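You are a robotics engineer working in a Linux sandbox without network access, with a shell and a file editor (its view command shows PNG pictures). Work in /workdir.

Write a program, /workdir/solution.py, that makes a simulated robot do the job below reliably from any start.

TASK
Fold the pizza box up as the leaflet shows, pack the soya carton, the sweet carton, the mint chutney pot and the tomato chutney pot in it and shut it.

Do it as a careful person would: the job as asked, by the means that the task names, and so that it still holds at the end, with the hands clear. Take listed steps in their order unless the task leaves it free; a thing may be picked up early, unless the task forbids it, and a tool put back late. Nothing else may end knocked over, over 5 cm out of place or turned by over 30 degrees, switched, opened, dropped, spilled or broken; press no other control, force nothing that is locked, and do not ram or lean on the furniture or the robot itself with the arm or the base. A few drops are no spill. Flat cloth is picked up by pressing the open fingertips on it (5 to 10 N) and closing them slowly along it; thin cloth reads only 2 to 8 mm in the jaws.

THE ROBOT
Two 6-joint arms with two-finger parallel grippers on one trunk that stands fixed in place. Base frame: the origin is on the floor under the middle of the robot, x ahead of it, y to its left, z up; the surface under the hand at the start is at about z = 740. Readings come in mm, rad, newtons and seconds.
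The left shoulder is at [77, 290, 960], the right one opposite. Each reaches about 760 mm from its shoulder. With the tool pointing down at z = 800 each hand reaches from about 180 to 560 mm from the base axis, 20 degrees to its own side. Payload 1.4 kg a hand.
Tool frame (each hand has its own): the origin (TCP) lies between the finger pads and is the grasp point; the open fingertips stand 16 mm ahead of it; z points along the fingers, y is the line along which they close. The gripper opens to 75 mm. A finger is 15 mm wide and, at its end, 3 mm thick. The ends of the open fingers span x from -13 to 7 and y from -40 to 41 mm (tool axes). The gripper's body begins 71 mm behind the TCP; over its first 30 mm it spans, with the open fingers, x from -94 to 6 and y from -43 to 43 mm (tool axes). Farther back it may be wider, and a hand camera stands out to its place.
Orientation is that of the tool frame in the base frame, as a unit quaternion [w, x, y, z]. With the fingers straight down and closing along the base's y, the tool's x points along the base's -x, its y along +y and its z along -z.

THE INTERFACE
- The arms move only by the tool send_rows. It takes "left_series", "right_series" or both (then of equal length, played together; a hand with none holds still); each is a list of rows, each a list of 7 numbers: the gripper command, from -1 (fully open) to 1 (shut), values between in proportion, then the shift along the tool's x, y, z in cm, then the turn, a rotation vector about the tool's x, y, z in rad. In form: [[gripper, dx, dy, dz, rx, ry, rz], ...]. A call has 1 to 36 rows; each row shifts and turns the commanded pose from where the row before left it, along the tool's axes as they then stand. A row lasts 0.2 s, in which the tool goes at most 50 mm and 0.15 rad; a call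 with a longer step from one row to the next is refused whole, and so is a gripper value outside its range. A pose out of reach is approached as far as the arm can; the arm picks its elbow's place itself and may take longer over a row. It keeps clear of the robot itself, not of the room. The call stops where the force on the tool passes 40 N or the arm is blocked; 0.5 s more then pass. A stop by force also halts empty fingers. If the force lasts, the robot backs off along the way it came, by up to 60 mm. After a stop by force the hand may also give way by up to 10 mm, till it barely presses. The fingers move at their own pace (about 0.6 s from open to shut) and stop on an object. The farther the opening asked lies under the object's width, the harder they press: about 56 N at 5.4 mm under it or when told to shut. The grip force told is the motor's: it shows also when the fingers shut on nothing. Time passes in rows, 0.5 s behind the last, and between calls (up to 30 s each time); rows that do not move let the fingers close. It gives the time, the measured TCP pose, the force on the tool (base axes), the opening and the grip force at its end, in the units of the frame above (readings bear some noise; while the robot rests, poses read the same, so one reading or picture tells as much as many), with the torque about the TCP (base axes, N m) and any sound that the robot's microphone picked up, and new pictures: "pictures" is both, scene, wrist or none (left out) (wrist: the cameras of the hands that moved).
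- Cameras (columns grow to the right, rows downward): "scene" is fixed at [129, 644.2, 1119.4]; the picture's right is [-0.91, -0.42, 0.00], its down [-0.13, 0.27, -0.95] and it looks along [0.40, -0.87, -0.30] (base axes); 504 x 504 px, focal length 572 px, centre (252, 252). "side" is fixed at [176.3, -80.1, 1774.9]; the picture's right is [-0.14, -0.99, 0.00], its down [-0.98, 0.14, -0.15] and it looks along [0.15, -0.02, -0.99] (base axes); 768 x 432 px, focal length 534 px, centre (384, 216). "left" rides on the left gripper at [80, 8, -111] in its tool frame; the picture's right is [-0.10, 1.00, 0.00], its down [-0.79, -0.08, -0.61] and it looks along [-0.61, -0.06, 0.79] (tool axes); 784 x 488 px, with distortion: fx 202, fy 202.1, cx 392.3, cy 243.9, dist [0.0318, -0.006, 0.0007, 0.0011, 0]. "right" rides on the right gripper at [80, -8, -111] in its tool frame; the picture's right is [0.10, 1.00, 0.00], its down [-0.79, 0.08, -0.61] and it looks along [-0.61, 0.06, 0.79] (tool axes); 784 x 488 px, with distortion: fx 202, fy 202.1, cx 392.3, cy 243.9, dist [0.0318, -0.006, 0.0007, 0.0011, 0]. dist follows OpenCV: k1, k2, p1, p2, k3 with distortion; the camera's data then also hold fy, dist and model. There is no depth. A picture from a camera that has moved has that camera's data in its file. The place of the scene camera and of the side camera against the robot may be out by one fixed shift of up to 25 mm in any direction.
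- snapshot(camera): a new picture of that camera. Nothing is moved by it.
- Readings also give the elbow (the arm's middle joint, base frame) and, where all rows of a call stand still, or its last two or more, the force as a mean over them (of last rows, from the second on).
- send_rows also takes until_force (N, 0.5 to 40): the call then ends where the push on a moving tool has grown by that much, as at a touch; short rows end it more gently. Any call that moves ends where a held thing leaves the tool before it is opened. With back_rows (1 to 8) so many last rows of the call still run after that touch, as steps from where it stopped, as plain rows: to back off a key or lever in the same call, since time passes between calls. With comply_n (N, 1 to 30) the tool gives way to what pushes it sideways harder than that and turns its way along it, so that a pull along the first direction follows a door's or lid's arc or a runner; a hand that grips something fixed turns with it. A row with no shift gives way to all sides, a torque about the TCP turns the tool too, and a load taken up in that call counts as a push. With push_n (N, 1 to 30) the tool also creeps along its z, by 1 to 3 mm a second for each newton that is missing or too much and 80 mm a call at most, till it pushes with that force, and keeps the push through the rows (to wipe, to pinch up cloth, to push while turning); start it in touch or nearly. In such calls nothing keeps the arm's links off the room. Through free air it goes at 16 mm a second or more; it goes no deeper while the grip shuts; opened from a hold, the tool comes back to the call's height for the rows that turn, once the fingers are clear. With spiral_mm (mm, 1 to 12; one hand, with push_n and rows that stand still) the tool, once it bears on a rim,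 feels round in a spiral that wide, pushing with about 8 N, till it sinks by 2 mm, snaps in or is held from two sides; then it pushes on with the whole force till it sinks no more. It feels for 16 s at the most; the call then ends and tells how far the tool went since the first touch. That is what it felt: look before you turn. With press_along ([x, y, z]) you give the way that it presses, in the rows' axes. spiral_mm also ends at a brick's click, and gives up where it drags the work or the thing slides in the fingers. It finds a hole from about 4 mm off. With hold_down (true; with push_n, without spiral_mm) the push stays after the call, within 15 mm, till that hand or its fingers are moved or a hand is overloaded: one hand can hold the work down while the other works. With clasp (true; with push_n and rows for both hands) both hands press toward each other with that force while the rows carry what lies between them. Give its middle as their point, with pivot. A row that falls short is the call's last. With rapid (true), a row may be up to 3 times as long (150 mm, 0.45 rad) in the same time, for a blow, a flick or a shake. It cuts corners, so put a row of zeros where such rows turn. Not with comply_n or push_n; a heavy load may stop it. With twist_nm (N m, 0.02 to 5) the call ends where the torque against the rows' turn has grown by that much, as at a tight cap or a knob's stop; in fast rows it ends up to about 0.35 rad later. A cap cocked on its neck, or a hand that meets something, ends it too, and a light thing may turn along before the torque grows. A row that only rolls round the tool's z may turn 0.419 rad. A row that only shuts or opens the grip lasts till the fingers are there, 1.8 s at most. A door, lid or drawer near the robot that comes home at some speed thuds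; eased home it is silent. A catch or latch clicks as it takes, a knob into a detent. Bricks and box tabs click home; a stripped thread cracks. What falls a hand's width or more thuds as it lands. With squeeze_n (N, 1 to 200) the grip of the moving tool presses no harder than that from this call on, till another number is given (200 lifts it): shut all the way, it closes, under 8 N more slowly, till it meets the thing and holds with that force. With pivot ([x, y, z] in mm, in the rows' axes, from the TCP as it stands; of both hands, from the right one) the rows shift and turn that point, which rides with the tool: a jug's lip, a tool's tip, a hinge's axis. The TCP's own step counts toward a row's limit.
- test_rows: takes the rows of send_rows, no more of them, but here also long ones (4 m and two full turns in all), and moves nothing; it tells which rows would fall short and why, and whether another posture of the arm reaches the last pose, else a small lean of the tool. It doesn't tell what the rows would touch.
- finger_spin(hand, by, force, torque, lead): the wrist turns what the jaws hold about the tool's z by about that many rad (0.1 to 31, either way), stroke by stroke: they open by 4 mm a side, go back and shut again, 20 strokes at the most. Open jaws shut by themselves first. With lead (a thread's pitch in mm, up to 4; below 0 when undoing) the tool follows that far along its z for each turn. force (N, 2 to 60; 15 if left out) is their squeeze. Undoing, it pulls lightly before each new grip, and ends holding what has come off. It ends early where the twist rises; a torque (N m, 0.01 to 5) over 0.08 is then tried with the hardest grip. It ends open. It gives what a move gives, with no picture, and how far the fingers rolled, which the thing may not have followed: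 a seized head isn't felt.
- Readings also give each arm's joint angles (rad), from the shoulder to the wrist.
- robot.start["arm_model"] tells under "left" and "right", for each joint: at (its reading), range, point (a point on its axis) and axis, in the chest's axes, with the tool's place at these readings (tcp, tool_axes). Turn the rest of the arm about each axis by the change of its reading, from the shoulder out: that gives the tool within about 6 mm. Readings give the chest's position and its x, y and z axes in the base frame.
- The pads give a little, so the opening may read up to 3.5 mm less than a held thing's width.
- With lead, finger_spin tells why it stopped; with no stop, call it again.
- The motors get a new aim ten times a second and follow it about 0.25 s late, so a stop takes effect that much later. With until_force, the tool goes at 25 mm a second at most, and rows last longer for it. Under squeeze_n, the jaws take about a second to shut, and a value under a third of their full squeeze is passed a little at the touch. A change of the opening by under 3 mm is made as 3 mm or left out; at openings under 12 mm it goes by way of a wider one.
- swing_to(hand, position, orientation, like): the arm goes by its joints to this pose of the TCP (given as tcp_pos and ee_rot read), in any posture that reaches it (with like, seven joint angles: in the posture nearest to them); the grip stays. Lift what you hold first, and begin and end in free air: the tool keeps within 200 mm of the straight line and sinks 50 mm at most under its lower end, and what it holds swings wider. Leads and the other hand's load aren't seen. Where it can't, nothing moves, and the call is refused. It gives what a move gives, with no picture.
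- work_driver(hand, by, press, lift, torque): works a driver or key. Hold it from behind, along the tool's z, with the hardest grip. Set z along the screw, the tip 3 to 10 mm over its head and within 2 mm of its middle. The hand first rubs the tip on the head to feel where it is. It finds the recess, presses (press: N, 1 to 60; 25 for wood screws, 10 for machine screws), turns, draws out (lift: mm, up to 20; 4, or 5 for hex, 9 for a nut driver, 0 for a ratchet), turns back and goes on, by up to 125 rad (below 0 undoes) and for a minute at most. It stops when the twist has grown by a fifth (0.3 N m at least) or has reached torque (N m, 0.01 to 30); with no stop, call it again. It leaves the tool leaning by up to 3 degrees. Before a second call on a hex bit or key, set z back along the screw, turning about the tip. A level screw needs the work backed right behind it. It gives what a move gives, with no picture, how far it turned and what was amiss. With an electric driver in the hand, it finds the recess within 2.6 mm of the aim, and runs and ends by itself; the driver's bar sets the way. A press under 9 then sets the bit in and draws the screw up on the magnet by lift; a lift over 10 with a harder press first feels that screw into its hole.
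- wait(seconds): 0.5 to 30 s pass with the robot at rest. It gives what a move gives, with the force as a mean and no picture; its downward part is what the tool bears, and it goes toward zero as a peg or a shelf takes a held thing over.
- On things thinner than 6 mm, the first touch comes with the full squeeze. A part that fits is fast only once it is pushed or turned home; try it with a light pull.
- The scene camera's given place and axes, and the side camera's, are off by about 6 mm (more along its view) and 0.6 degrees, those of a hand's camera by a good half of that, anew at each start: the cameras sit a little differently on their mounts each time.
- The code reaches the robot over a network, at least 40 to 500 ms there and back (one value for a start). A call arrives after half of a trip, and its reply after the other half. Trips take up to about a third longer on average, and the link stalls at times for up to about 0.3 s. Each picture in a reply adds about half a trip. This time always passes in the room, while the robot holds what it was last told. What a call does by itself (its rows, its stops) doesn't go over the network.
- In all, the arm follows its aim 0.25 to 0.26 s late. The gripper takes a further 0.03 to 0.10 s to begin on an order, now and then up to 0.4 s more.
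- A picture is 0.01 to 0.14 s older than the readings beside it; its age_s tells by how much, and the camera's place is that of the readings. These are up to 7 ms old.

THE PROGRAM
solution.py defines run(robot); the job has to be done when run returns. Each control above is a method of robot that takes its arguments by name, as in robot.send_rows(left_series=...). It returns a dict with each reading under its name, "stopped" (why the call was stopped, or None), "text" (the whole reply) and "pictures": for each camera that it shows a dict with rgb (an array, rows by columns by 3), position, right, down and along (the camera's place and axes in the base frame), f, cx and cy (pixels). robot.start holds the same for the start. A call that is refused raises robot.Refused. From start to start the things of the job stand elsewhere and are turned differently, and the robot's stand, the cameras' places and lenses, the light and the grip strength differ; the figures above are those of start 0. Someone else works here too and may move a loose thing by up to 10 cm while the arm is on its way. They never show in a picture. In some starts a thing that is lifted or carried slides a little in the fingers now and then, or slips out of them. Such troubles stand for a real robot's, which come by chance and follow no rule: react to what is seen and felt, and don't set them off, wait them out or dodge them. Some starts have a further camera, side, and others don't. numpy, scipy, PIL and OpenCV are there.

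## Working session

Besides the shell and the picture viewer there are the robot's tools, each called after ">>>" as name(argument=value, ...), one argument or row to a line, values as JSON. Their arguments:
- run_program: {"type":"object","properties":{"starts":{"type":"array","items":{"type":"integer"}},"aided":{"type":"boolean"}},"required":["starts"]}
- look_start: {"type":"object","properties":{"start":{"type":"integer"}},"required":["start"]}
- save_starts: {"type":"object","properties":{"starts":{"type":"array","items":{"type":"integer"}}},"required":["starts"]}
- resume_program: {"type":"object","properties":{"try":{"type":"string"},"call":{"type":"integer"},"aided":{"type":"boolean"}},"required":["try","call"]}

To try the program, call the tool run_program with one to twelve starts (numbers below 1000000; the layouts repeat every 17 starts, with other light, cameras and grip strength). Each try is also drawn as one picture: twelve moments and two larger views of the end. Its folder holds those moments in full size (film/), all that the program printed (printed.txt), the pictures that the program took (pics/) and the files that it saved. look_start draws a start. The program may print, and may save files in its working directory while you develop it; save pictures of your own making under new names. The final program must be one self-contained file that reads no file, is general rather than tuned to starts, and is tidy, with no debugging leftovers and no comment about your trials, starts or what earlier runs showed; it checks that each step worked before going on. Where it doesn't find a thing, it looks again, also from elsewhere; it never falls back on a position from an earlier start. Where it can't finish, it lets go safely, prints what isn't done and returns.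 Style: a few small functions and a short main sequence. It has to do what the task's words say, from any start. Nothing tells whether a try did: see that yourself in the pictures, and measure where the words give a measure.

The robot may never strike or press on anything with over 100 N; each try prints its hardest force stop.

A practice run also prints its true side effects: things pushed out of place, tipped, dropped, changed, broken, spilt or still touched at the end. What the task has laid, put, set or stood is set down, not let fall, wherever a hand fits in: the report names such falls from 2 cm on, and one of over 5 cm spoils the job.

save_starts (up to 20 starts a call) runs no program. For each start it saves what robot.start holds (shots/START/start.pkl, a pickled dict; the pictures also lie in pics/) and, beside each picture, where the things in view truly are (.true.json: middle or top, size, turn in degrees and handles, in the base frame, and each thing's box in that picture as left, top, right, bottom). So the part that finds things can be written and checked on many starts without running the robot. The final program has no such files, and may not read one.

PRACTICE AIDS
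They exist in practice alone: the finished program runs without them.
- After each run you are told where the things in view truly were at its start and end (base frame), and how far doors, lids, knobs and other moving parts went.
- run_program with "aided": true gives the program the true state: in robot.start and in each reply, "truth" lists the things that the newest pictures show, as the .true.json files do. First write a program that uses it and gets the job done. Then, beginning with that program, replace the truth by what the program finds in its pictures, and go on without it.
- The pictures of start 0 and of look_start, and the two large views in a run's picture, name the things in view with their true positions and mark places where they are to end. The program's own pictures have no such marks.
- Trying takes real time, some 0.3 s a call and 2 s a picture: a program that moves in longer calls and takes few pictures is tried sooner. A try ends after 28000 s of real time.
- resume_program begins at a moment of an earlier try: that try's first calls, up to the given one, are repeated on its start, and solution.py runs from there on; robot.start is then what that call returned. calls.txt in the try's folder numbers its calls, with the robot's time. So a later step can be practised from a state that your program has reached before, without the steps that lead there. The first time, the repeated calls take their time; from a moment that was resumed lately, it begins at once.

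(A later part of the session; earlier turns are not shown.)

```bash
cd /workdir && cat src/j_pack.py src/k_main.py; wc -l src/*
```

```text
# ---------------------------------------------------------------- packing

SNACK_VIEWS = [((350, 170, 950), (170, 12, 170)), ((430, 120, 900), (110, 20, 130)), ((420, 330, 930), (215, 15, 200)),
               ((270, 230, 920), (165, 0, 0)), ((360, -10, 900), (150, 20, 130))]
SQUEEZE = 10.0


def search_snacks(arm, snacks):
    """Looks over the table till all these snacks have been seen, and notes where they are."""
    missing = list(snacks)
    for point, way in SNACK_VIEWS:
        picture = arm.picture(tip_at(point, down(*way), OPEN))
        for snack in list(missing):
            found = spot(snack, picture, arm.world.camera(picture), vec(400, 170, TABLE + BOARD + snack.size[2]), 360)
            D('search', snack.name[:5], found, '%.2f' % SCORE[0], quiet=True)  #dev
            if found is not None:
                arm.job.snacks[snack] = found
                missing.remove(snack)
        if not missing:
            return
    raise Stuck(f'the {missing[0].name} was not found')


def measure(arm, snack, picture, around, radius):
    """The middle of a snack's top and its heading in a near picture, or None."""
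    camera = arm.world.camera(picture)
    found = spot(snack, picture, camera, around[:3], radius)
    found = found if found is None else fit_top(snack, picture, camera, found)
    D('measure', snack.name[:5], found, '%.2f' % SCORE[0], true_item(snack))  #dev
    return found


def holding(snack, top, yaw, lean, jaws=None):
    """The aim of a hand at this heading and lean that has the middle of a snack's top at a point."""
    return tip_at(top[:3] - 18 * EZ, down(yaw, lean, yaw), jaws)


def berth(world, snack):
    """Where the middle of a snack's top is to lie in the box, and the heading of the hand that sets it down."""
    x, y, yaw = snack.place
    return world.origin + world.axes @ vec(x, y, 2 * HALF_CARD + snack.size[2]), world.state[2] + yaw


def choose_hold(arm, snack):
    """The heading and lean of the hand with which it best reaches both a snack and its berth."""
    top, (goal, goal_yaw) = arm.job.snacks[snack], berth(arm.world, snack)

    def merit(hold):
        aims = holding(snack, top, *hold), holding(snack, goal, goal_yaw, hold[1])
        there, here = (arm.ease(aim, aim.shifted(65 * EZ)) for aim in aims)
        return min(there, here, 0.2) + 0.01 * there - 0.001 * abs(hold[1] - 18)

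    yaws = np.arange(0, 360, 30) if snack.round else top[3] + vec(0, 180)
    return max(((yaw, lean) for yaw in yaws for lean in range(-6, 35, 4)), key=merit)


def approach(arm, snack):
    """Brings the open hand over a snack, wherever that now lies, and tells the hold to take it with.

    Where glare hides it from near by, the place at which it was just seen from afar has to do.
    """
    snacks, just_seen = arm.job.snacks, False
    for _ in range(5):
        yaw, lean = choose_hold(arm, snack)
        picture = arm.picture(holding(snack, snacks[snack], yaw, lean, OPEN).shifted(60 * EZ), height=TABLE + 110, squeeze_n=200)
        before, found = snacks[snack], measure(arm, snack, picture, snacks[snack], 120)
        if found is None and just_seen:
            return yaw, lean
        just_seen = found is None
        if just_seen:
            search_snacks(arm, [snack])
            continue
        snacks[snack], turn = found, 0 if snack.round else wrap(2 * (found[3] - yaw)) / 2
        if np.linalg.norm(found[:2] - before[:2]) < 18 and abs(turn) < 12:
            return yaw + turn, lean
    raise Stuck(f'the {snack.name} was not found')


def holds(arm, snack):
    return arm.grip > 2 and abs(arm.width - snack.size[1] + 2) < 7


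def pick(arm, snack, yaw, lean):
    """Takes a snack and, unless a wall is in the jaws with it, lifts it over the walls; gives the aim at which it was taken."""
    top = arm.job.snacks[snack].copy()
    top[2] = np.clip(top[2] + 3 - snack.size[2], TABLE + 2, TABLE + BOARD) + snack.size[2]
    aim = holding(snack, top, yaw, lean)
    for height, tolerance in ((28, 2), (0, 1.5)):
        arm.move(aim.shifted(height * EZ)._replace(jaws=snack.size[1] + 20), step=12, free=True)
        arm.settle(aim.shifted(height * EZ), tolerance)
    arm.work_jaws(0, SQUEEZE)
    D('grasp', arm.width, arm.grip)  #dev
    if arm.width > snack.size[1] + HALF_CARD:
        arm.work_jaws(snack.size[1] + 12)
    if holds(arm, snack):
        arm.move(aim.shifted(58 * EZ), step=15, free=True)
    return aim


def lower(arm, aim):
    """Brings a held snack down to an aim; where it lands on something on the way, it is lifted again. Tells whether it got there."""
    for height, tolerance in ((60, 2), (36, 1.5), (18, 2), (0, 2)):
        arm.move(aim.shifted(height * EZ), step=12, free=height > 0)
        arm.settle(aim.shifted(height * EZ), tolerance)
        if arm.pose()[0][2] - aim.p[2] - height > 6:
            arm.move(aim.shifted(64 * EZ), step=12, free=True)
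            return False
    D('down', arm.pose()[0] - aim.p)  #dev
    return True


def release(arm, snack):
    arm.work_jaws(snack.size[1] + 7)
    arm.move(Aim(*arm.pose()).shifted(60 * EZ), step=12, free=True)


def put(arm, snack, lean):
    """Carries a snack over its berth, sees how it sits in the jaws, and sets it down there; tells whether it did."""
    world = arm.world
    for again in (False, True):
        if again:
            look(arm, jaws=None)
        goal, yaw = berth(world, snack)
        picture = arm.picture(holding(snack, goal, yaw, lean).shifted(64 * EZ), height=0, step=25)
        p, R = arm.pose()
        held = p + R @ TIP + 18 * EZ
        found = measure(arm, snack, picture, held, 25)
        slid = NO_FORCE if found is None else np.clip(R @ ((found[:3] - held) @ R * (1, 0, 1)), (-20, -20, -8), (20, 20, 2))
        D('over', 'slid', slid, arm.width)  #dev
        if (again or world.has_stayed(picture)) and lower(arm, holding(snack, goal, yaw, lean).shifted(-slid)):
            arm.job.snacks[snack] = vec(*goal, yaw)
            return True
    return False


def fits(world, snack, top):
    """Whether a snack with its top here stands on the box's floor, clear of where the wings and the flap come down."""
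    x, y, z = ((snack.outline(4) @ rz(-top[3]) + top[:3] - world.origin) @ world.axes).T
    return np.abs(x).max() < 80 and y.min() > -68 and y.max() < 88 and z[0] < snack.size[2] + 18


def is_packed(arm, snack, picture):
    """Whether a snack is seen to stand well in the box; one that was set down there but doesn't show is looked at from near by."""
    snacks, found = arm.job.snacks, measure(arm, snack, picture, berth(arm.world, snack)[0], 60)
    if found is not None:
        snacks[snack] = found
    elif fits(arm.world, snack, snacks[snack]):
        approach(arm, snack)
    return fits(arm.world, snack, snacks[snack])


def pack_snack(arm, snack):
    """Takes a snack to the box. One that can't be set down there goes back to where it stood, so that it is never let fall."""
    yaw, lean = approach(arm, snack)
    taken_at = pick(arm, snack, yaw, lean)
    try:
        if holds(arm, snack) and put(arm, snack, lean):
            return release(arm, snack)
    except Stuck as mishap:
        print(f'With the {snack.name}: {mishap}.')
    if not holds(arm, snack):
        return arm.withdraw(min(OPEN, arm.width + 25), TABLE + 100)
    arm.travel(taken_at.shifted(60 * EZ), height=TABLE + 100)
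    arm.move(taken_at, step=12)
    release(arm, snack)


# ---------------------------------------------------------------- the steps

def room(job):
    """The y up to which the table is free of the snacks and their board."""
    return min(top[1] for top in job.snacks.values()) - 72


def find_things(job):
    for arm in sorted((job.left, job.right), key=lambda arm: -SIDE[arm.hand] * arm.pose()[0][1]):
        arm.swing(arm.home)
    search_snacks(job.left, SNACKS)
    job.left.park()
    if room(job) < -70:
        raise Hopeless('the board stands where the box has to be folded')
    survey(job.right, np.arange(96, 265, 6.0) - job.world.state[2])
    if job.towel is None:
        job.towel = find_towel(job.right, beside_blank(job.world))
    place_box(job.right, vec(392, -205 if room(job) < 80 else -180, 184), 16)
    places = {'right': survey(job.right, np.arange(-8, 9, 4.0))}
    job.right.park()
    places['left'] = survey(job.left, np.arange(-8, 9, 4.0))
    job.world.join_arms(places)
    D('joined', job.world.state[:3])  #dev
    search_snacks(job.left, SNACKS)
    job.left.park()


def return_towel(job):
    """A towel that lay on the blank's edge has come along with it; it goes back to where it was."""
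    if job.towel is None:
        return
    for first in (True, False, False):
        found = find_towel(job.right, (job.towel + beside_blank(job.world)) / 2 if first else job.towel)
        if found is None or np.linalg.norm(found - job.towel) < (35 if first else 28):
            return
        place = job.world.state[:3].copy()
        move_towel(job.right, found, job.towel)
        look(job.right)
        if off(job.world.state[:3], place) > 50:
            raise Hopeless('the towel is caught on the blank')


def raise_sides(job):
    look(job.right)
    for side in ('side-', 'side+'):
        bend(job.left, job.right, side, vec(392, np.clip(room(job) - 225, -205, -180), 184))
    job.left.park()


def turn_ears(job):
    for holder, pusher, end, name in ((job.left, job.right, 1, 'back'), (job.right, job.left, -1, 'front')):
        ears = {side: name + mark for side, mark in ((-1, ' ear-'), (1, ' ear+')) if job.world.angle(name + mark) < 45}
        if not ears:
            continue
        place_box(job.right, vec(372, np.clip(room(job) - 205, -195, -170), 187), 14)
        job.right.park()
        for side, ear in ears.items():
            job.world.expect(ear, 20, 25)
            turn_ear(holder, pusher, side, end)
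            job.world.expect(ear, 65, 26)
        job.left.park()
        look(job.right, overhead(job.right, 0, 40 * end, 230, -90 * end))
        if min(map(job.world.angle, ears.values())) < 45:
            raise Stuck(f'a {name} ear does not stay turned in')


def raise_front(job):
    if job.world.angle('front') < 25:
        place_box(job.right, ROLLING_PLACE - np.clip(60 - room(job), 0, 48) * EY)
        for crease, angle, doubt in (('front', 35, 15), ('top', 10, 5), ('inner', 10, 5)):
            job.world.expect(crease, angle, doubt)
        lift_front(job.right, job.left)
        job.left.park()
        look(job.right)
    if job.world.angle('front') < 25:
        raise Stuck('the front wall does not rise')


def double_front(job):
    place_box(job.right, ROLLING_PLACE)
    hold = pinch_side(job.right, 1, -1, 91)
    job.right.move(hold._replace(force=-20 * EZ))
    roll_front(job.left)
    if not pinch_roll(job.left):
        raise Stuck('the front wall does not roll over')
    for crease in ('front', 'top', 'inner', 'front ear+', 'front ear-', 'side+', 'side-'):
        job.world.expect(crease, 89.6, 0.5)
    job.right.follow(hold)
    job.right.withdraw(45, TABLE + 100)
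    job.right.park()


def lock_front(job):
    if job.world.angle('front') < 75:
        double_front(job)
    elif not job.clicks:
        come_down(job.left, (60, -88.2, 25), down(0, 5), 45)
        if not pinch_roll(job.left):
            raise Stuck('the front wall is not in the jaws')
    if not job.clicks:
        pull_box(job.left, PACKING_PLACE + 3 * EZ)
        press_tabs(job.left)
        job.left.park()
    if not job.clicks:
        raise Stuck('the tabs do not click home')
    look(job.right)


def crease_lid(job):
    place_box(job.right, PACKING_PLACE, 16)
    for crease in ('wing-', 'wing+', 'flap'):
        bend(job.left, job.right, crease, PACKING_PLACE)
    job.left.park()


def raise_back(job):
    if job.world.angle('back') < 15:
        place_box(job.right, PACKING_PLACE)
        job.right.park()
        job.world.expect('back', 30, 13)
        job.world.expect('lid', 3, 4)
        lift_lid(job.left, job.right)
        job.right.park()
        look(job.left)
    if job.world.angle('back') < 15:
        raise Stuck('the back wall does not rise')


def pack_snacks(job):
    for _ in range(8):
        picture = look(job.left)
        snack = next((snack for snack in SNACKS if not is_packed(job.left, snack, picture)), None)
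        if snack is None:
            return
        pack_snack(job.left, snack)
    raise Stuck(f'the {snack.name} could not be packed')


def is_shut(arm):
    """Whether the box's outline, seen aslant, is that of a shut box, and no snack shows."""
    picture, shut = arm.picture(arm.job.aim((165, -30, 290), down(0, 22), OPEN, on=CAMERA)), deepcopy(arm.world)
    for crease in ('back', 'lid', 'flap', 'back ear+', 'back ear-'):
        shut.expect(crease, 90, 5)
    found = shut.locate(picture, 100)
    blurred = blurred_outline(picture, shut.camera_at_box(picture, shut.state), shut.angles).mean()
    D('shut?', SCORE, '%.3f' % blurred, shut.angle('back'), shut.angle('lid'))  #dev
    hidden = all(measure(arm, snack, picture, berth(shut, snack)[0], 30) is None for snack in SNACKS)
    return found and hidden and blurred < 0.1 and shut.angle('back') + shut.angle('lid') > 170


def shut_lid(job):
    job.world.expect('back', 45, 15)
    job.world.expect('lid', 30, 16)
    tuck_lid(job.left, job.right)
    job.left.park()
    job.right.park()
    if not is_shut(job.right):
        raise Stuck('the lid does not stay shut')


STEPS = (('find the blank and the snacks', find_things), ('put the towel back', return_towel),
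         ('raise the sides', raise_sides), ('turn the ears in', turn_ears),
         ('raise the front wall', raise_front), ('roll and lock the front wall', lock_front),
         ("crease the lid's wings and flap", crease_lid), ('raise the back wall', raise_back),
         ('pack the snacks', pack_snacks), ('shut the lid', shut_lid))
ATTEMPTS = 5


def clear_hands(job):
    """Both hands let go of the box and go home; one that is stopped on its way tries again after the other."""
    for arm in (job.left, job.right) * 2:
        if np.linalg.norm(arm.pose()[0] - arm.home.p) > 30:
            try:
                arm.withdraw(min(OPEN, arm.width + 25), TABLE + 110)
                arm.park()
                arm.swing(arm.home)
            except Stuck as mishap:
                print(f'On its way home, {mishap}.')


def persist(job, step):
    """Does a step; after a mishap it clears the hands, looks at the box again and goes on from what it sees."""
    for attempt in range(1, ATTEMPTS + 1):
        try:
            if attempt > 1 and step is not find_things:
                arm = job.left if job.world.angle('back') > 10 else job.right
                look(arm)
                arm.park()
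            return step(job)
        except Stuck as mishap:
            D('MISHAP', mishap); cp('m%d' % SPY.n)  #dev
            if attempt == ATTEMPTS or isinstance(mishap, Hopeless):
                raise
            clear_hands(job)


def run(robot):
    job = Job(robot)
    for done, (_, step) in enumerate(STEPS):
        try:
            persist(job, step)
        except Stuck as mishap:
            print(f'Stopped, because {mishap}. Not done: ' + '; '.join(what for what, _ in STEPS[done:]) + '.')
            break
    clear_hands(job)

  124 src/a_base.py
  110 src/b_box.py
  107 src/c_vision.py
  191 src/d_world.py
  262 src/e_arm.py
  160 src/f_survey.py
  119 src/g_fold.py
  202 src/h_two.py
   97 src/i_items.py
  167 src/j_pack.py
   53 src/j_towel.py
  208 src/k_main.py
 1800 total
```

```bash
cd /workdir && S=start36 W=170 ./sm 111 7 | cut -c1-6000 | head -120
```

```text
111_start36
564 ==7 t1283|565 L|565 measure soya None 0.08 T(419,304,780,100 t0)|566 measure soya [429 293 776 99] 0.81 T(419,304,780,100 t0)|574 grasp 51 11|576 measure soya [405 -131 838 91] 0.69 T(401,-123,840,92 t1) back=25|576 over slid [0 -3 -2] 51|585 down [-0 0 1]|588 L|588 measure soya [405 -126 774 91] 0.92 T(402,-119,775,92 t0)|588 measure sweet None 0.00 T(497,318,772,100 t0)|589 measure sweet [506 307 768 99] 0.89 T(497,318,772,100 t0)|595 grasp 41 7|597 measure sweet [335 -142 815 0] 0.53 T(329,-138,821,2 t4) @299,-252,184|597 over slid [-0 0 -8] 41|598 L|With the sweet carton: the left hand cannot reach [269 -303 828].|603 L|603 measure soya [343 -276 775 92] 0.89 T(341,-273,775,93 t0)|603 measure sweet None 0.00 T(496,315,772,100 t0)|604 measure sweet [505 305 768 99] 0.93 T(496,315,772,100 t0)|611 grasp 41 12|With the sweet carton: the left hand cannot reach [275 -304 829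].|617 L|617 measure soya [343 -277 775 92] 0.89 T(341,-273,775,93 t0)|617 measure sweet None 0.00 T(494,317,772,100 t0)|618 measure sweet [503 307 768 99] 0.93 T(494,317,772,100 t0)|622 grasp 41 12|With the sweet carton: the left hand cannot reach [274 -304 829].|628 L|628 measure soya [344 -278 773 92] 0.89 T(341,-273,775,93 t0)|628 measure sweet None 0.01 T(488,316,772,101 t0)|629 measure sweet [498 307 768 100] 0.93 T(488,316,772,101 t0)|639 grasp 41 8|With the sweet carton: the left hand cannot reach [274 -304 829].|645 L|645 measure soya [343 -277 776 92] 0.88 T(341,-273,775,93 t0)|645 measure sweet None 0.00 T(485,318,772,101 t0)|646 measure sweet [465 315 769 100] 0.93 T(456,324,772,101 t0)|647 measure sweet [465 315 768 100] 0.93 T(456,324,772,101 t0)|657 grasp 41 12|With the sweet carton: the left hand cannot reach [274 -304 829].|663 L|663 measure soya [343 -277 775 92] 0.89 T(341,-273,775,93 t0)|663 measure sweet None 0.01 T(453,323,772,102 t0)|664 measure sweet [463 315 768 100] 0.93 T(453,323,772,102 t0)|670 grasp 41 13|With the sweet carton: the left hand cannot reach [274 -304 829].|676 L|676 measure soya [343 -277 775 92] 0.89 T(341,-273,775,93 t0)|676 measure sweet None 0.00 T(451,325,772,102 t0)|677 measure sweet [461 316 768 101] 0.93 T(451,325,772,102 t0)|684 grasp 41 6|With the sweet carton: the left hand cannot reach [274 -304 829].|689 MISHAP the sweet carton could not be packed|694 L|696 L|696 measure soya [343 -277 774 92] 0.89 T(341,-273,775,93 t0)|696 measure sweet None 0.01 T(446,324,772,102 t0)|697 measure sweet [455 315 769 101] 0.93 T(446,324,772,102 t0)|704 grasp 41 13|With the sweet carton: the left hand cannot reach [274 -304 829].|710 L|710 measure soya [343 -277 775 92] 0.89 T(341,-273,775,93 t0)|710 measure sweet None 0.00 T(443,324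,772,102 t0)|711 measure sweet [453 315 769 101] 0.93 T(443,324,772,102 t0)|718 grasp 41 8|With the sweet carton: the left hand cannot reach [275 -304 829].|724 L|724 measure soya [343 -277 775 92] 0.89 T(341,-273,775,93 t0)|724 measure sweet None 0.00 T(441,324,772,102 t0)|725 measure sweet [451 316 768 101] 0.94 T(441,324,772,102 t0)|735 grasp 41 13|With the sweet carton: the left hand cannot reach [274 -304 829].|741 L|741 measure soya [343 -277 775 92] 0.89 T(341,-273,775,93 t0)|741 measure sweet None 0.01 T(437,326,772,102 t0)|742 measure sweet [446 318 768 101] 0.94 T(437,326,772,102 t0)|748 grasp 41 12|With the sweet carton: the left hand cannot reach [274 -304 829].|754 L|754 measure soya [344 -277 774 92] 0.89 T(341,-273,775,93 t0)|754 measure sweet None 0.01 T(433,326,772,102 t0)|755 measure sweet [443 318 768 101] 0.94 T(433,326,772,102 t0)|758 grasp 41 12|With the sweet carton: the left hand cannot reach [275 -304 829].|764 L|764 measure soya [342 -277 776 92] 0.89 T(341,-273,775,93 t0)|764 measure sweet None 0.01 T(430,325,772,102 t0)|765 measure sweet [440 316 768 100] 0.94 T(430,325,772,102 t0)|770 grasp 41 12|With the sweet carton: the left hand cannot reach [273 -304 829].|776 L|776 measure soya [343 -277 775 92] 0.89 T(341,-273,775,93 t0)|776 measure sweet None 0.00 T(427,328,772,102 t0)|777 measure sweet [437 320 768 101] 0.94 T(427,328,772,102 t0)|782 grasp 41 12|With the sweet carton: the left hand cannot reach [274 -304 829].|788 L|788 measure soya [343 -277 775 92] 0.89 T(341,-273,775,93 t0)|788 measure sweet None 0.00 T(423,328,772,102 t0)|789 measure sweet [433 320 768 100] 0.94 T(423,328,772,102 t0)|795 grasp 41 12|With the sweet carton: the left hand cannot reach [274 -304 829].|800 MISHAP the sweet carton could not be packed|805 L|807 L|807 measure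 soya [343 -277 775 92] 0.88 T(341,-273,775,93 t0)|807 measure sweet None 0.00 T(419,329,772,102 t0)|808 measure sweet [429 321 768 100] 0.94 T(419,329,772,102 t0)|815 grasp 41 12|With the sweet carton: the left hand cannot reach [274 -304 829].|821 L|821 measure soya [343 -278 775 92] 0.89 T(341,-273,775,93 t0)|821 measure sweet None 0.00 T(416,329,772,102 t0)|822 measure sweet [426 321 768 100] 0.93 T(416,329,772,102 t0)|831 grasp 41 12|With the sweet carton: the left hand cannot reach [274 -305 829].|837 L|837 measure soya [343 -277 774 92] 0.89 T(341,-273,775,93 t0)|837 measure sweet None 0.01 T(410,332,772,102 t0)|838 measure sweet [420 324 768 100] 0.93 T(410,332,772,102 t0)|844 grasp 41 13|With the sweet carton: the left hand cannot reach [274 -304 829].|850 L|850 measure soya [342 -277 776 92] 0.89 T(341,-273,775,93 t0)|850 measure sweet None 0.01 T(406,334,772,102 t0)|851 measure sweet [416 326 768 100] 0.94 T(406,334,772,102 t0)|857 grasp 41 12|With the sweet carton: the left hand cannot reach [274 -304 829].|863 L|863 measure soya [343 -276 775 92] 0.89 T(341,-273,775,93 t0)|863 measure sweet None 0.00 T(399,334,772,102 t0)|864 measure sweet [409 326 768 100] 0.93 T(399,334,772,102 t0)|870 grasp 41 12|With the sweet carton: the left hand cannot reach [275 -304 829].|876 L|876 measure soya [343 -277 775 92] 0.89 T(341,-273,775,93 t0)|876 measure sweet None 0.01 T(396,335,772,102 t0)|877 measure sweet [406 327 769 100] 0.93 T(396,335,772,102 t0)|881 grasp 41 12|With the s
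```

```bash
cd /workdir && ls runs | tail -14; ls runs/111_start36* | head -20; ls runs/111_start36*/pics | wc -l
```

```text
109_start8
110_start8
111_start34
111_start35
111_start36
111_start37
111_start38
111_start39
111_start40
111_start41
111_start44
111_start45
111_start46
111_start47
calls.txt
cps.pkl
film
film.png
log.pkl
pics
printed.txt
snk.pkl
solution.py
276
```

```bash
cd /workdir && ./lg 111 36 594 598 l back 2>&1 | cut -c1-200; sed -n 594,599p runs/111_start36/calls.txt | cut -c1-200; cat src/e_arm.py
```

```text
594 pick -158,-398,13 L 3,-22 w62 g0 F 0,1,-1 B 362,-96,182,0 25
595 work_j -157,-398,11 L 3,-22 w42 g8 F -2,1,-1 B 362,-96,182,0 25
596 pick -159,-398,68 L 3,-22 w42 g8 F -1,0,3 B 362,-96,182,0 25
594 1346.0 s send_rows
595 1348.7 s send_rows
596 1350.5 s send_rows
597 1355.9 s send_rows
598 1360.0 s send_rows
599 1365.5 s send_rows
# ---------------------------------------------------------------- the arms

GIVE = 1 / vec(80, 80, 80, 10, 10, 10)          # rad per N m by which each motor gives way
FLEX = vec(1, 1, 1.7, 6, 6, 6) / 1000           # rad per N m by which each joint bends, unseen by its motor
STICKING = vec(6, 12, 13, 8, 7, 7) / 1000       # rad by which each joint trails its command
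WRIST_TORQUE = 3.3                              # N m that the wrist bears without being taken for blocked
OPEN = 75.0
NO_FORCE = np.zeros(3)
TABLE_EDGE = 262.0          # beyond this x there is always table
SHELF = (192, 865)          # the robot's own shelf ends before this x and below this z; no command may enter it
HAND_CORNERS = vec((103, 0, -100), *[(x, s * y, z) for x, y, z in ((7, 26, -55), (-99, 15, -65), (-60, 15, -35), (-30, 8, -10))
                                     for s in (1, -1)])      # with the jaws shut


class Aim(NamedTuple):
    """A true TCP pose, the jaws' opening (None keeps it) and the force to exert at the tool point `at`; base frame."""
    p: np.ndarray
    R: np.ndarray
    jaws: float = None
    force: np.ndarray = NO_FORCE
    at: np.ndarray = TIP

    def shifted(self, shift):
        return self._replace(p=self.p + shift)


def tip_at(point, R, jaws=None):
    return Aim(vec(*point) - R @ TIP, R, jaws)


def shelf_gap(p, R, jaws):
    """How far a hand stays ahead of the robot's shelf."""
    corners = p + (HAND_CORNERS + np.sign(HAND_CORNERS) * jaws / 2 * EY) @ R.T
    return min(corners[corners[:, 2] < SHELF[1], 0], default=np.inf) - SHELF[0]


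class Arm:
    """Moves one soft arm to true poses: it allows for the arm's flaws, its friction and its give under a load."""

    def __init__(self, job, hand):
        self.job, self.world, self.hand = job, job.world, hand
        self.lag = np.array([-STICKING, STICKING])
        self.slack, self.jaws, self.force, self.at = np.zeros(6), OPEN, NO_FORCE, TIP
        self.meant, self.command = self.joints, None
        self.home = Aim(vec(250, 420 * SIDE[hand], 985), down(180 + 15 * SIDE[hand]), OPEN)

    @property
    def joints(self):
        return inverse(self.hand, *reading(self.job.reply, self.hand))[0]

    @property
    def width(self):
        return self.job.reply[self.hand + '_gripper_width']

    @property
    def grip(self):
        return self.job.reply[self.hand + '_grip_force']

    def torques(self, q, force, lever):
        return forward(self.hand, q)[2].T @ np.r_[force, np.cross(lever, force)] / 1000

    def pose(self, q=None):
        """The true TCP pose at some joint readings of the unloaded arm, or else now."""
        if q is None:
            q = self.joints - FLEX * self.torques(self.joints, self.force, reading(self.job.reply, self.hand)[1] @ self.at)
        return self.world.tool(self.hand, q, self.slack[0])

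    def point(self, on=TIP):
        """Where a point of the tool is, in the box frame."""
        p, R = self.pose()
        return (p + R @ on - self.world.origin) @ self.world.axes

    def solve(self, p, R):
        """The joint readings at a true pose, and their margin."""
        shift, turn = np.zeros(3), np.eye(3)
        for _ in range(4):
            q, margin = inverse(self.hand, p + shift, turn @ R)
            (p_read, R_read), (p_true, R_true) = forward(self.hand, q)[:2], self.pose(q)
            shift, turn = p_read - p_true, R_read @ R_true.T
        return q, margin

    def margin(self, *aims):
        return min(self.solve(aim.p, aim.R)[1] for aim in aims)

    def ease(self, *aims):
        """The least margin at some aims, with the robot's shelf counted in."""
        solved = [(*self.solve(aim.p, aim.R), OPEN if aim.jaws is None else aim.jaws) for aim in aims]
        return min(min(margin, 0.1 + shelf_gap(*self.pose(q), jaws) / 80) for q, margin, jaws in solved)

    def swing(self, aim):
        """Goes to an aim through free air, whatever was commanded before."""
        q = self.solve(aim.p, aim.R)[0]
        self.slack = np.clip((q - self.joints) / STICKING, -1, 1)
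        self.meant, self.force, self.command = q, NO_FORCE, forward(self.hand, q)[:2]
        self.job.call('swing_to', hand=self.hand, position=self.command[0].tolist(),
                      orientation=np.roll(Rotation.from_matrix(self.command[1]).as_quat(), 1).tolist(), like=np.insert(q, 2, 0).tolist())

    def rows_to(self, q, jaws, force, lever):
        """The rows that take the command on, so that the joints will read q under this force."""
        self.slack = np.clip(self.slack + 2 * (q - self.meant) / STICKING, -1, 1)
        for _ in range(4):
            p, R, _ = forward(self.hand, q + self.lag.mean(0) + self.slack * (self.lag[1] - self.lag[0]) / 2
                              + (GIVE + FLEX) * self.torques(q, force, lever))
            too_near = -shelf_gap(p, R, jaws)
            if too_near < 1:
                break
            force = force + too_near / 7 * EX
        p0, R0 = self.command
        turn = rotvec_of(R0.T @ R)
        count = int(max(np.linalg.norm(p - p0) / 49, np.linalg.norm(turn) / 0.149)) + 1
        self.meant, self.command = q, (p, R)
        return [[float(np.clip(1 - 2 * jaws / OPEN, -1, 1)), *((p - p0) @ R0 @ spin(turn * i / count) / count / 10).tolist(),
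                 *(turn / count).tolist()] for i in range(count)]

    def plan(self, aim, step, turn, by_joints):
        """The rows to an aim, in a straight line for the tool point that it names, or else by the joints."""
        (p0, R0), q0, jaws0, force0, at0 = self.pose(self.meant), self.meant, self.jaws, self.force, self.at
        q1 = self.solve(aim.p, aim.R)[0]
        aim = aim._replace(force=aim.force / max(1, np.abs(self.torques(q1, aim.force, aim.R @ aim.at)[3:]).max() / WRIST_TORQUE))
        self.jaws, self.force, self.at = jaws0 if aim.jaws is None else aim.jaws, aim.force, aim.at
        start, end, whole = p0 + R0 @ aim.at, aim.p + aim.R @ aim.at, rotvec_of(R0.T @ aim.R)
        load = np.linalg.norm(aim.force - force0) + np.linalg.norm(np.cross(R0 @ (aim.at - at0), force0)) / 100
        count = 1 + int(max(np.linalg.norm(aim.p - p0) / step, np.linalg.norm(whole) / turn, load / 3,
                            by_joints * np.abs(q1 - q0).max() / turn))
        rows = []
        for share in np.arange(1, count + 1) / count:
            R = R0 @ spin(share * whole)
            q = q0 + share * (q1 - q0) if by_joints else self.solve(start + share * (end - start) - R @ aim.at, R)[0]
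            jaws, force, at = (old + share * (new - old) for old, new in ((jaws0, self.jaws), (force0, aim.force), (at0, aim.at)))
            rows += self.rows_to(q, jaws, force, R @ at)
            check_hands(self, q)  #dev
        return rows

    def send(self, rows, **options):
        """Plays rows. A stop resets the commands of both hands, so the other hand then takes up its press again."""
        reply = self.job.call('send_rows', **{self.hand + '_series': rows}, **options)
        if reply['stopped']:
            other = self.job.left if self.hand == 'right' else self.job.right
            self.meant, self.force, self.command, other.command = self.joints, NO_FORCE, reading(reply, self.hand), reading(reply, other.hand)
            if other.force.any():
                other.send([row for share in np.linspace(0.2, 1, 5)
                            for row in other.rows_to(other.meant, other.jaws, share * other.force, other.command[1] @ other.at)])
            raise Stopped(reply['stopped'])
        return reply

    def move(self, *aims, step=35, turn=0.11, by_joints=False, free=False, rest=0, **options):
        """Moves through aims; free says that nothing is touched at the end, so that the friction can be learnt."""
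        if self.margin(*aims) < 0:
            raise Stuck(f'the {self.hand} hand cannot reach {aims[-1].p.round()}')
        before = self.joints
        if (aims[0].jaws or 0) > self.width:
            self.jaws = max(self.jaws, self.width)
        rows = [row for aim in aims for row in self.plan(aim, step, turn, by_joints)]
        rows += [[rows[-1][0], 0, 0, 0, 0, 0, 0]] * rest
        pictures = options.pop('pictures', 'none')
        for first in range(0, len(rows), 36):
            reply = self.send(rows[first:first + 36], pictures=pictures if first + 36 >= len(rows) else 'none', **options)
            astray = first + 36 >= len(rows) and np.linalg.norm(self.pose()[0] - aims[-1].p) > 60
            if astray or any('out of reach' in key for key in reply):
                self.swing(Aim(*self.pose()))
                raise Stopped(f'the {self.hand} hand fell short')
        if free:
            self.learn_friction(before)

    def work_jaws(self, opening, squeeze=200):
        """Opens or shuts the jaws without moving the arm, and tells their width then."""
        self.jaws = opening
        self.send([[1 - 2 * opening / OPEN, 0, 0, 0, 0, 0, 0]], squeeze_n=squeeze)
        return self.width

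    def learn_friction(self, before):
        trail = inverse(self.hand, *self.command)[0] - self.joints
        for joint, (way, moved) in enumerate(zip(self.slack, self.joints - before)):
            end = int(way > 0)
            if abs(way) > 0.95 and (way * moved > 0.003 or way * trail[joint] > way * self.lag[end, joint]):
                self.lag[end, joint] = np.clip(trail[joint], -0.04, 0.04)

    def settle(self, aim, tolerance=1.0):
        """Creeps up on an aim in free air."""
        for _ in range(4):
            p, R = self.pose()
            if np.linalg.norm(p + R @ aim.at - aim.p - aim.R @ aim.at) < tolerance:
                break
            error = self.solve(aim.p, aim.R)[0] - self.joints
            self.slack = np.where(np.abs(error) > 0.002, np.sign(error), self.slack)
            self.move(aim, free=True)

    def follow(self, *aims, **options):
        """Moves through aims one by one; card that slips through the jaws ends a call, which is then taken up again."""
        for aim in aims:
            for last in (False, False, True):
                try:
                    self.move(aim, **options)
                    break
                except Stopped as stop:
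                    if last or 'left the tool' not in str(stop):
                        raise

    def bear_down(self, aim, tolerance=9.0, **options):
        """Moves to an aim, and pushes down harder while the hand stays above it; tells whether it got there."""
        for extra in (0, 3, 6, 9):
            self.follow(aim._replace(force=aim.force - extra * EZ), **options)
            p, R = self.pose()
            if (p + R @ aim.at - aim.p - aim.R @ aim.at)[2] < tolerance:
                return True
        return False

    def above(self, aim, height):
        """The aim over another at a height of the TCP; the hand leans toward or from its shoulder only as far as its reach demands."""
        inward = rz(heading(links(self.hand)[0][1] - aim.p))
        ways = [aim._replace(p=vec(*aim.p[:2], height), R=inward @ ry(lean) @ inward.T @ aim.R) for lean in sorted(range(-24, 45, 4), key=abs)]
        return next((way for way in ways if self.margin(way) > 0.01), ways[0])

    def travel(self, aim, height=TABLE + 130, **options):
        """Up to a height of the TCP, over to an aim and down to it."""
        lifted = [self.above(stop, height) for stop in (Aim(*self.pose(self.meant)), aim) if stop.p[2] < height - 1]
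        self.move(*lifted, aim, by_joints=True, free=True, turn=0.14, **options)

    def withdraw(self, jaws=OPEN, height=TABLE + 90):
        """Lets go and rises along the fingers; the hand turns toward its posture at home only as far as its reach demands."""
        p, R = self.pose()
        self.meant = self.joints
        self.send(self.plan(Aim(p, R, jaws), 35, 0.11, False), squeeze_n=200)
        rise, turn = max(0, height - p[2]), rotvec_of(R.T @ self.home.R)
        ways = [Aim(p + rise * way, R @ spin(share * turn), jaws) for share in np.linspace(0, 0.5, 11) for way in (R[:, 2] / R[2, 2], EZ)]
        self.move(max(ways, key=lambda way: min(self.ease(way), 0.03)), step=15, free=True)

    def park(self):
        self.travel(self.home)

    def picture(self, aim=None, **options):
        """A picture of the hand's camera, from an aim or from where it is."""
        if aim is None:
            reply = self.job.robot.snapshot(camera=self.hand)
        else:
            self.travel(aim, rest=2, pictures='wrist', **options)
            reply = self.job.reply
        return labelled(reply['pictures'][self.hand], self.hand, self.job.reply, self.slack[0])


class Job:
    """The robot, its last readings and what is known of the box and the snacks."""

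    def __init__(self, robot):
        self.robot, self.reply, self.world = robot, robot.start, World()
        self.snacks, self.towel, self.table_edge, self.rolled, self.clicks = {}, None, TABLE_EDGE, False, 0
        self.left, self.right = Arm(self, 'left'), Arm(self, 'right')

    def call(self, control, **arguments):
        try:
            self.reply = getattr(self.robot, control)(**arguments)
        except self.robot.Refused as refusal:
            raise Stuck(f'the robot refused a move: {refusal}') from refusal
        self.clicks += str(self.reply.get('heard')).count('click')
        return self.reply

    def aim(self, point, R, jaws=None, force=NO_FORCE, on=TIP, at=None):
        """The aim that puts the tool point `on` at a point; point, orientation and force are given in the box frame."""
        origin, axes = self.world.origin, self.world.axes
        return Aim(origin + axes @ (vec(*point) - R @ on), axes @ R, jaws, axes @ vec(*force), on if at is None else at)
```

```bash
cd /workdir && S=start38 W=150 ./sm 111 7 | cut -c1-2200
```

```text
111_start38
455 ==7 t879|456 L|456 measure soya None 0.09 T(332,220,780,2 t0)|457 measure soya [313 225 777 3] 0.92 T(332,220,780,2 t0)|463 grasp 51 12|With the soya carton: the left hand cannot reach [409 -126 836].|469 L|469 measure soya None 0.09 T(332,222,780,3 t0)|470 measure soya [312 227 778 4] 0.92 T(332,222,780,3 t0)|475 grasp 51 13|With the soya carton: the left hand cannot reach [408 -126 836].|481 L|481 measure soya None 0.09 T(331,224,780,3 t0)|482 measure soya [312 229 777 4] 0.91 T(331,224,780,3 t0)|485 grasp 51 12|With the soya carton: the left hand cannot reach [409 -126 836].|491 L|491 measure soya None 0.09 T(332,226,780,3 t0)|492 measure soya [312 231 778 4] 0.91 T(332,226,780,3 t0)|501 grasp 51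 12|With the soya carton: the left hand cannot reach [408 -125 836].|507 L|507 measure soya None 0.09 T(334,228,780,4 t0)|508 measure soya [314 233 778 4] 0.91 T(334,228,780,4 t0)|512 grasp 51 12|With the soya carton: the left hand cannot reach [408 -125 836].|518 L|518 measure soya None 0.10 T(334,229,780,4 t0)|519 measure soya [311 204 777 5] 0.91 T(330,199,780,4 t0)|520 measure soya [311 204 777 5] 0.91 T(330,199,780,4 t0)|527 grasp 51 11|With the soya carton: the left hand cannot reach [408 -126 836].|533 L|533 measure soya None 0.10 T(325,208,780,5 t0)|534 measure soya [306 213 778 6] 0.91 T(325,208,780,5 t0)|543 grasp 51 7|With the soya carton: the left hand cannot reach [408 -125 836].|549 L|549 measure soya None 0.09 T(324,208,780,5 t0)|550 measure soya [304 213 777 6] 0.93 T(324,208,780,5 t0)|555 grasp 51 12|With the soya carton: the left hand cannot reach [409 -126 837].|560 MISHAP the soya carton could not be packed|565 L back=24|567 L|567 measure soya None 0.10 T(323,210,780,6 t0)|568 measure soya [304 214 777 6] 0.92 T(323,210,780,6 t0)|576 grasp 51 12|With the soya carton: the left hand cannot reach [410 -126 837].|582 L|582 measure soya None 0.10 T(324,210,780,6 t0)|583 measure soya [305 215 777 7] 0.92 T(324,210,780,6 t0)|586 grasp 51 11|With the soya carton: the left hand cannot reach [409 -126 837].|592 L|592 measure soya None 0.09 T(324,213,780,6 t0)|593 measure soya [305 217 777 7] 0.93 T(324,213,780,6 t0)|598 grasp 51 10|With the soya carton: 
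```

```bash
cd /workdir && S=start46 W=150 ./sm 111 8 | cut -c1-3000
```

```text
111_start46
707 ==8 t1255|709 shut? [255, 0] 0.035 93 92|709 measure soya [416 -129 772 82] 0.94 T(416,-130,775,83 t0)|724 MISHAP a wing does not slip into the box top=91 inner=88 lid=22 w-=84 s-=90 @395,-71,185|733 L back:84 lid:45 flap:75 be+:79 be-:84 back=41 lid=17 w-=84|742 MISHAP the right hand cannot reach [413 -608 843]|747 L back:84 lid:31 be+=82 back=25 lid=14|756 MISHAP the right hand cannot reach [414 -584 843]|761 L back:78 lid:39|768 MISHAP the right hand cannot reach [411 -588 843]|773 L back:80 lid:36|780 MISHAP the right hand cannot reach [415 -586 843]|EXC Stuck('the right hand cannot reach [415 -586 843]') ['experiment:1900', 'persist:1783', 'shut_lid:1748', 'tuck_lid:1252', 'travel:749', 'move:681'|780 end t=1409|
```

```bash
cd /workdir && sed -n '/^def pinch_wing/,$p' src/h_two.py; sed -n 1,30p src/i_items.py
```

```text
def pinch_wing(arm, side):
    """Pinches a wing, which leaves it leaning out a little; it is its rubbing on the side that keeps the lid shut."""
    name, R = 'wing+' if side > 0 else 'wing-', down(90, (90 - WING) * side)
    come_down(arm, folded(name, vec(98 * side, 259, 0), {name: WING}), R, 45)
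    if not 1 < arm.work_jaws(0, 20) < 6:
        raise Stuck('the wing is not in the jaws')
    arm.world.expect(name, WING, 3)
    D('wing', arm.width)  #dev
    return R


def lift_lid(holder, lifter):
    """Holds the floor down, sets both wings and swings the back wall upright, with the lid, by a wing that pivots in the jaws."""
    def station(back, lid):
        point = folded('wing+', vec(110, 252, 0), {'back': back, 'lid': lid, 'wing+': WING})
        return lifter.job.aim(point, rx(0.28 * back) @ R, on=vec(-7, 0, 4))

    pin(holder, -20, -22, rx(27) @ down(0, 8), 0, 16)
    pinch_wing(lifter, -1)
    lifter.withdraw(30)
    D('let go')  #dev
    R = pinch_wing(lifter, 1)
    lifter.move(*(station(back, 4) for back in (5, 15, 30, 45, 60, 75, 84)), step=15)
    D('up')  #dev
    lifter.move(*(station(back, -1) for back in (75, 60, 45, 33)), step=15)
    D('lifted', lifter.width)  #dev
    lifter.withdraw(30, lifter.pose()[0][2] + 60)
    lifter.move(Aim(*lifter.pose()).shifted(45 * lifter.world.axes[:, 0]))
    unpin(holder)


def on_lid(job, back, lid, press=0.0):
    """The aim of shut fingers that push the lid from behind: by its far edge while it overhangs, then by its face."""
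    R, angles = rx(-30) @ down(0, 12), {'back': back, 'lid': lid}
    if back + lid < 77:
        return job.aim(folded('lid', vec(0, 314.7, -HALF_CARD), angles), R, 0, on=vec(0, 13.8, -19))
    return job.aim(folded('lid', vec(0, 272, -HALF_CARD), angles), R, 0, -press * EZ, on=TIP + np.interp(lid, (30, 90), (3, 0)) * EY)


def tuck_lid(guide, pusher):
    """One hand swings the lid down; the other holds the front wall and, like a shoehorn, guides the flap in behind it."""
    job = guide.job
    come_down(guide, (15, -78, 60), rx(42) @ down(0, 10), 0, 90)
    guide.move(job.aim((15, -78, 48), rx(42) @ down(0, 10), force=-10 * EZ), step=4)
    pusher.travel(on_lid(job, 8, 5).shifted(job.world.axes @ vec(40, 50, 80)), height=0)
    pusher.move(on_lid(job, 8, 5).shifted(job.world.axes @ vec(0, 30, 0)), free=True)
    pusher.move(*(on_lid(job, back, 8) for back in np.linspace(8, 91, 7)), step=20)
    for lids in ((20, 35), (48,), (61,)):
        pusher.move(*(on_lid(job, 90, lid) for lid in lids), step=10)
        if guide.point()[2] < 38:
            pusher.move(on_lid(job, 80, 8), step=20)
            raise Stuck('a wing does not slip into the box')
    D('lid', pusher.point())  #dev
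    guide.move(job.aim((15, -74, 50), rx(18) @ down(0, 10), force=-2 * EZ), turn=0.05)
    D('horn', guide.point())  #dev
    pusher.move(*(on_lid(job, 90, lid) for lid in (68, 75, 82)), step=7)
    tucked = pusher.point()[2] < 82
    D('lid', pusher.point())  #dev
    if not tucked:
        pusher.move(on_lid(job, 90, 55), step=10)
    guide.move(Aim(*guide.pose()), *(job.aim(point, rx(25) @ down(0, 10)) for point in ((15, -92, 90), (15, -135, 110))), step=10)
    D('horn out')  #dev
    if tucked:
        pusher.move(on_lid(job, 90, 87), on_lid(job, 90, 90, 3), step=5)
        D('pressed', pusher.point())  #dev
    unpin(pusher)




# ---------------------------------------------------------------- finding the snacks

BOARD = 8.0                 # the thickness of the board on which the snacks are served
GRAIN, PATTERN = 1.5, 38    # mm per pixel of the views in which snacks are sought, and half a pattern's width in pixels


class Snack(NamedTuple):
    """A carton has a white label in a coloured border, a pot a coloured disc in a white rim; label holds their half sizes."""
    name: str
    size: tuple
    label: tuple
    hues: tuple
    place: tuple            # x, y and the heading of the hand in the box frame

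    @property
    def round(self):
        return self.size[0] == self.size[1]

    def outline(self, grow=0.0):
        a, b = vec(*self.label) + grow
        if self.round:
            return a * vec(*[(c, s, 0) for s, c in map(sincos, range(0, 360, 9))])
        corners = vec((a, b, 0), (-a, b, 0), (-a, -b, 0), (a, -b, 0))
        return np.vstack([np.linspace(p, q, 10, endpoint=False) for p, q in zip(corners, np.roll(corners, -1, 0))])


SNACKS = (Snack('soya carton', (100, 52, 32), (44.5, 20.5), (15, 64), (-45, 28, -90)),
          Snack('sweet carton', (72, 42, 24), (31.8, 16.8), (65, 95), (27, 46, 0)),
```

```bash
cd /workdir && TWO=1 ./lg 111 46 709 742 r back lid wing- wing+ flap 2>&1 | cut -c1-200; S=start46 W=150 ./sm 111 6 7 | cut -c1-2500
```

```text
715 come_d 115,276,229 133,349,228 L 0,0 w75 g0 F 2,0,-1 B 379,-108,179,0 24 1 ? ? 78
717 tuck_l 115,276,229 133,349,228 L 0,0 w75 g0 F 2,0,-1 B 379,-108,179,0 24 1 ? ? 78
719 tuck_l 4,340,8 4,340,8 L 12,29 w0 g37 F -3,3,-1 B 379,-108,179,0 24 1 ? ? 78
720 tuck_l 4,74,181 4,74,181 L 13,29 w0 g37 F 5,-2,-1 B 379,-108,179,0 24 10 ? ? 78
721 tuck_l 5,21,158 5,21,158 L 13,29 w0 g36 F 1,-3,-1 B 379,-108,179,0 24 34 ? ? 78
722 tuck_l 5,7,148 5,7,148 L 13,29 w0 g36 F -4,-9,-9 B 379,-108,179,0 24 41 ? ? 78
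723 tuck_l 6,9,146 6,9,146 L 19,30 w0 g36 F -3,-7,-14 B 395,-71,185,0 24 41 ? ? 78
724 tuck_l 38,142,178 38,142,178 L 15,27 w0 g37 F 0,1,2 B 395,-71,185,0 24 22 ? ? 78
725 withdr 38,142,177 38,142,177 L 15,27 w0 g37 F 0,0,2 B 395,-71,185,0 24 22 ? ? 78
726 withdr 37,143,177 37,143,177 L 15,27 w0 g37 F 0,0,1 B 394,-70,185,0 24 22 ? ? 78
728 swing 37,143,177 37,143,177 L 15,27 w0 g37 F 0,0,1 B 394,-70,185,0 58 22 ? ? 78
729 withdr 36,132,184 38,154,172 L 15,27 w25 g0 F -1,0,1 B 394,-70,185,0 62 22 ? ? 78
730 withdr 36,132,184 38,154,172 L 15,27 w25 g0 F 1,0,2 B 394,-70,185,0 62 22 ? ? 78
732 swing 162,300,228 188,371,228 L 0,0 w75 g0 F -1,2,2 B 394,-70,185,0 41 17 ? ? 78
737 come_d 162,300,228 188,371,228 L 0,0 w75 g0 F -2,1,1 B 394,-70,185,0 41 17 ? ? 78
742 tuck_l 162,300,228 188,371,228 L 0,0 w75 g0 F 0,1,2 B 394,-70,185,0 41 17 ? ? 78

111_start46
511 ==6 t954|521 L s-=90 @370,-100,183|533 wing 2|535 let go|540 wing 2 w+=86|541 up lid=-3 @368,-99,181|542 lifted 2 lid=13|549 L back:26 lid:1 wing+:88 wing-:87 lid=2|549 ==7 t1031|
```

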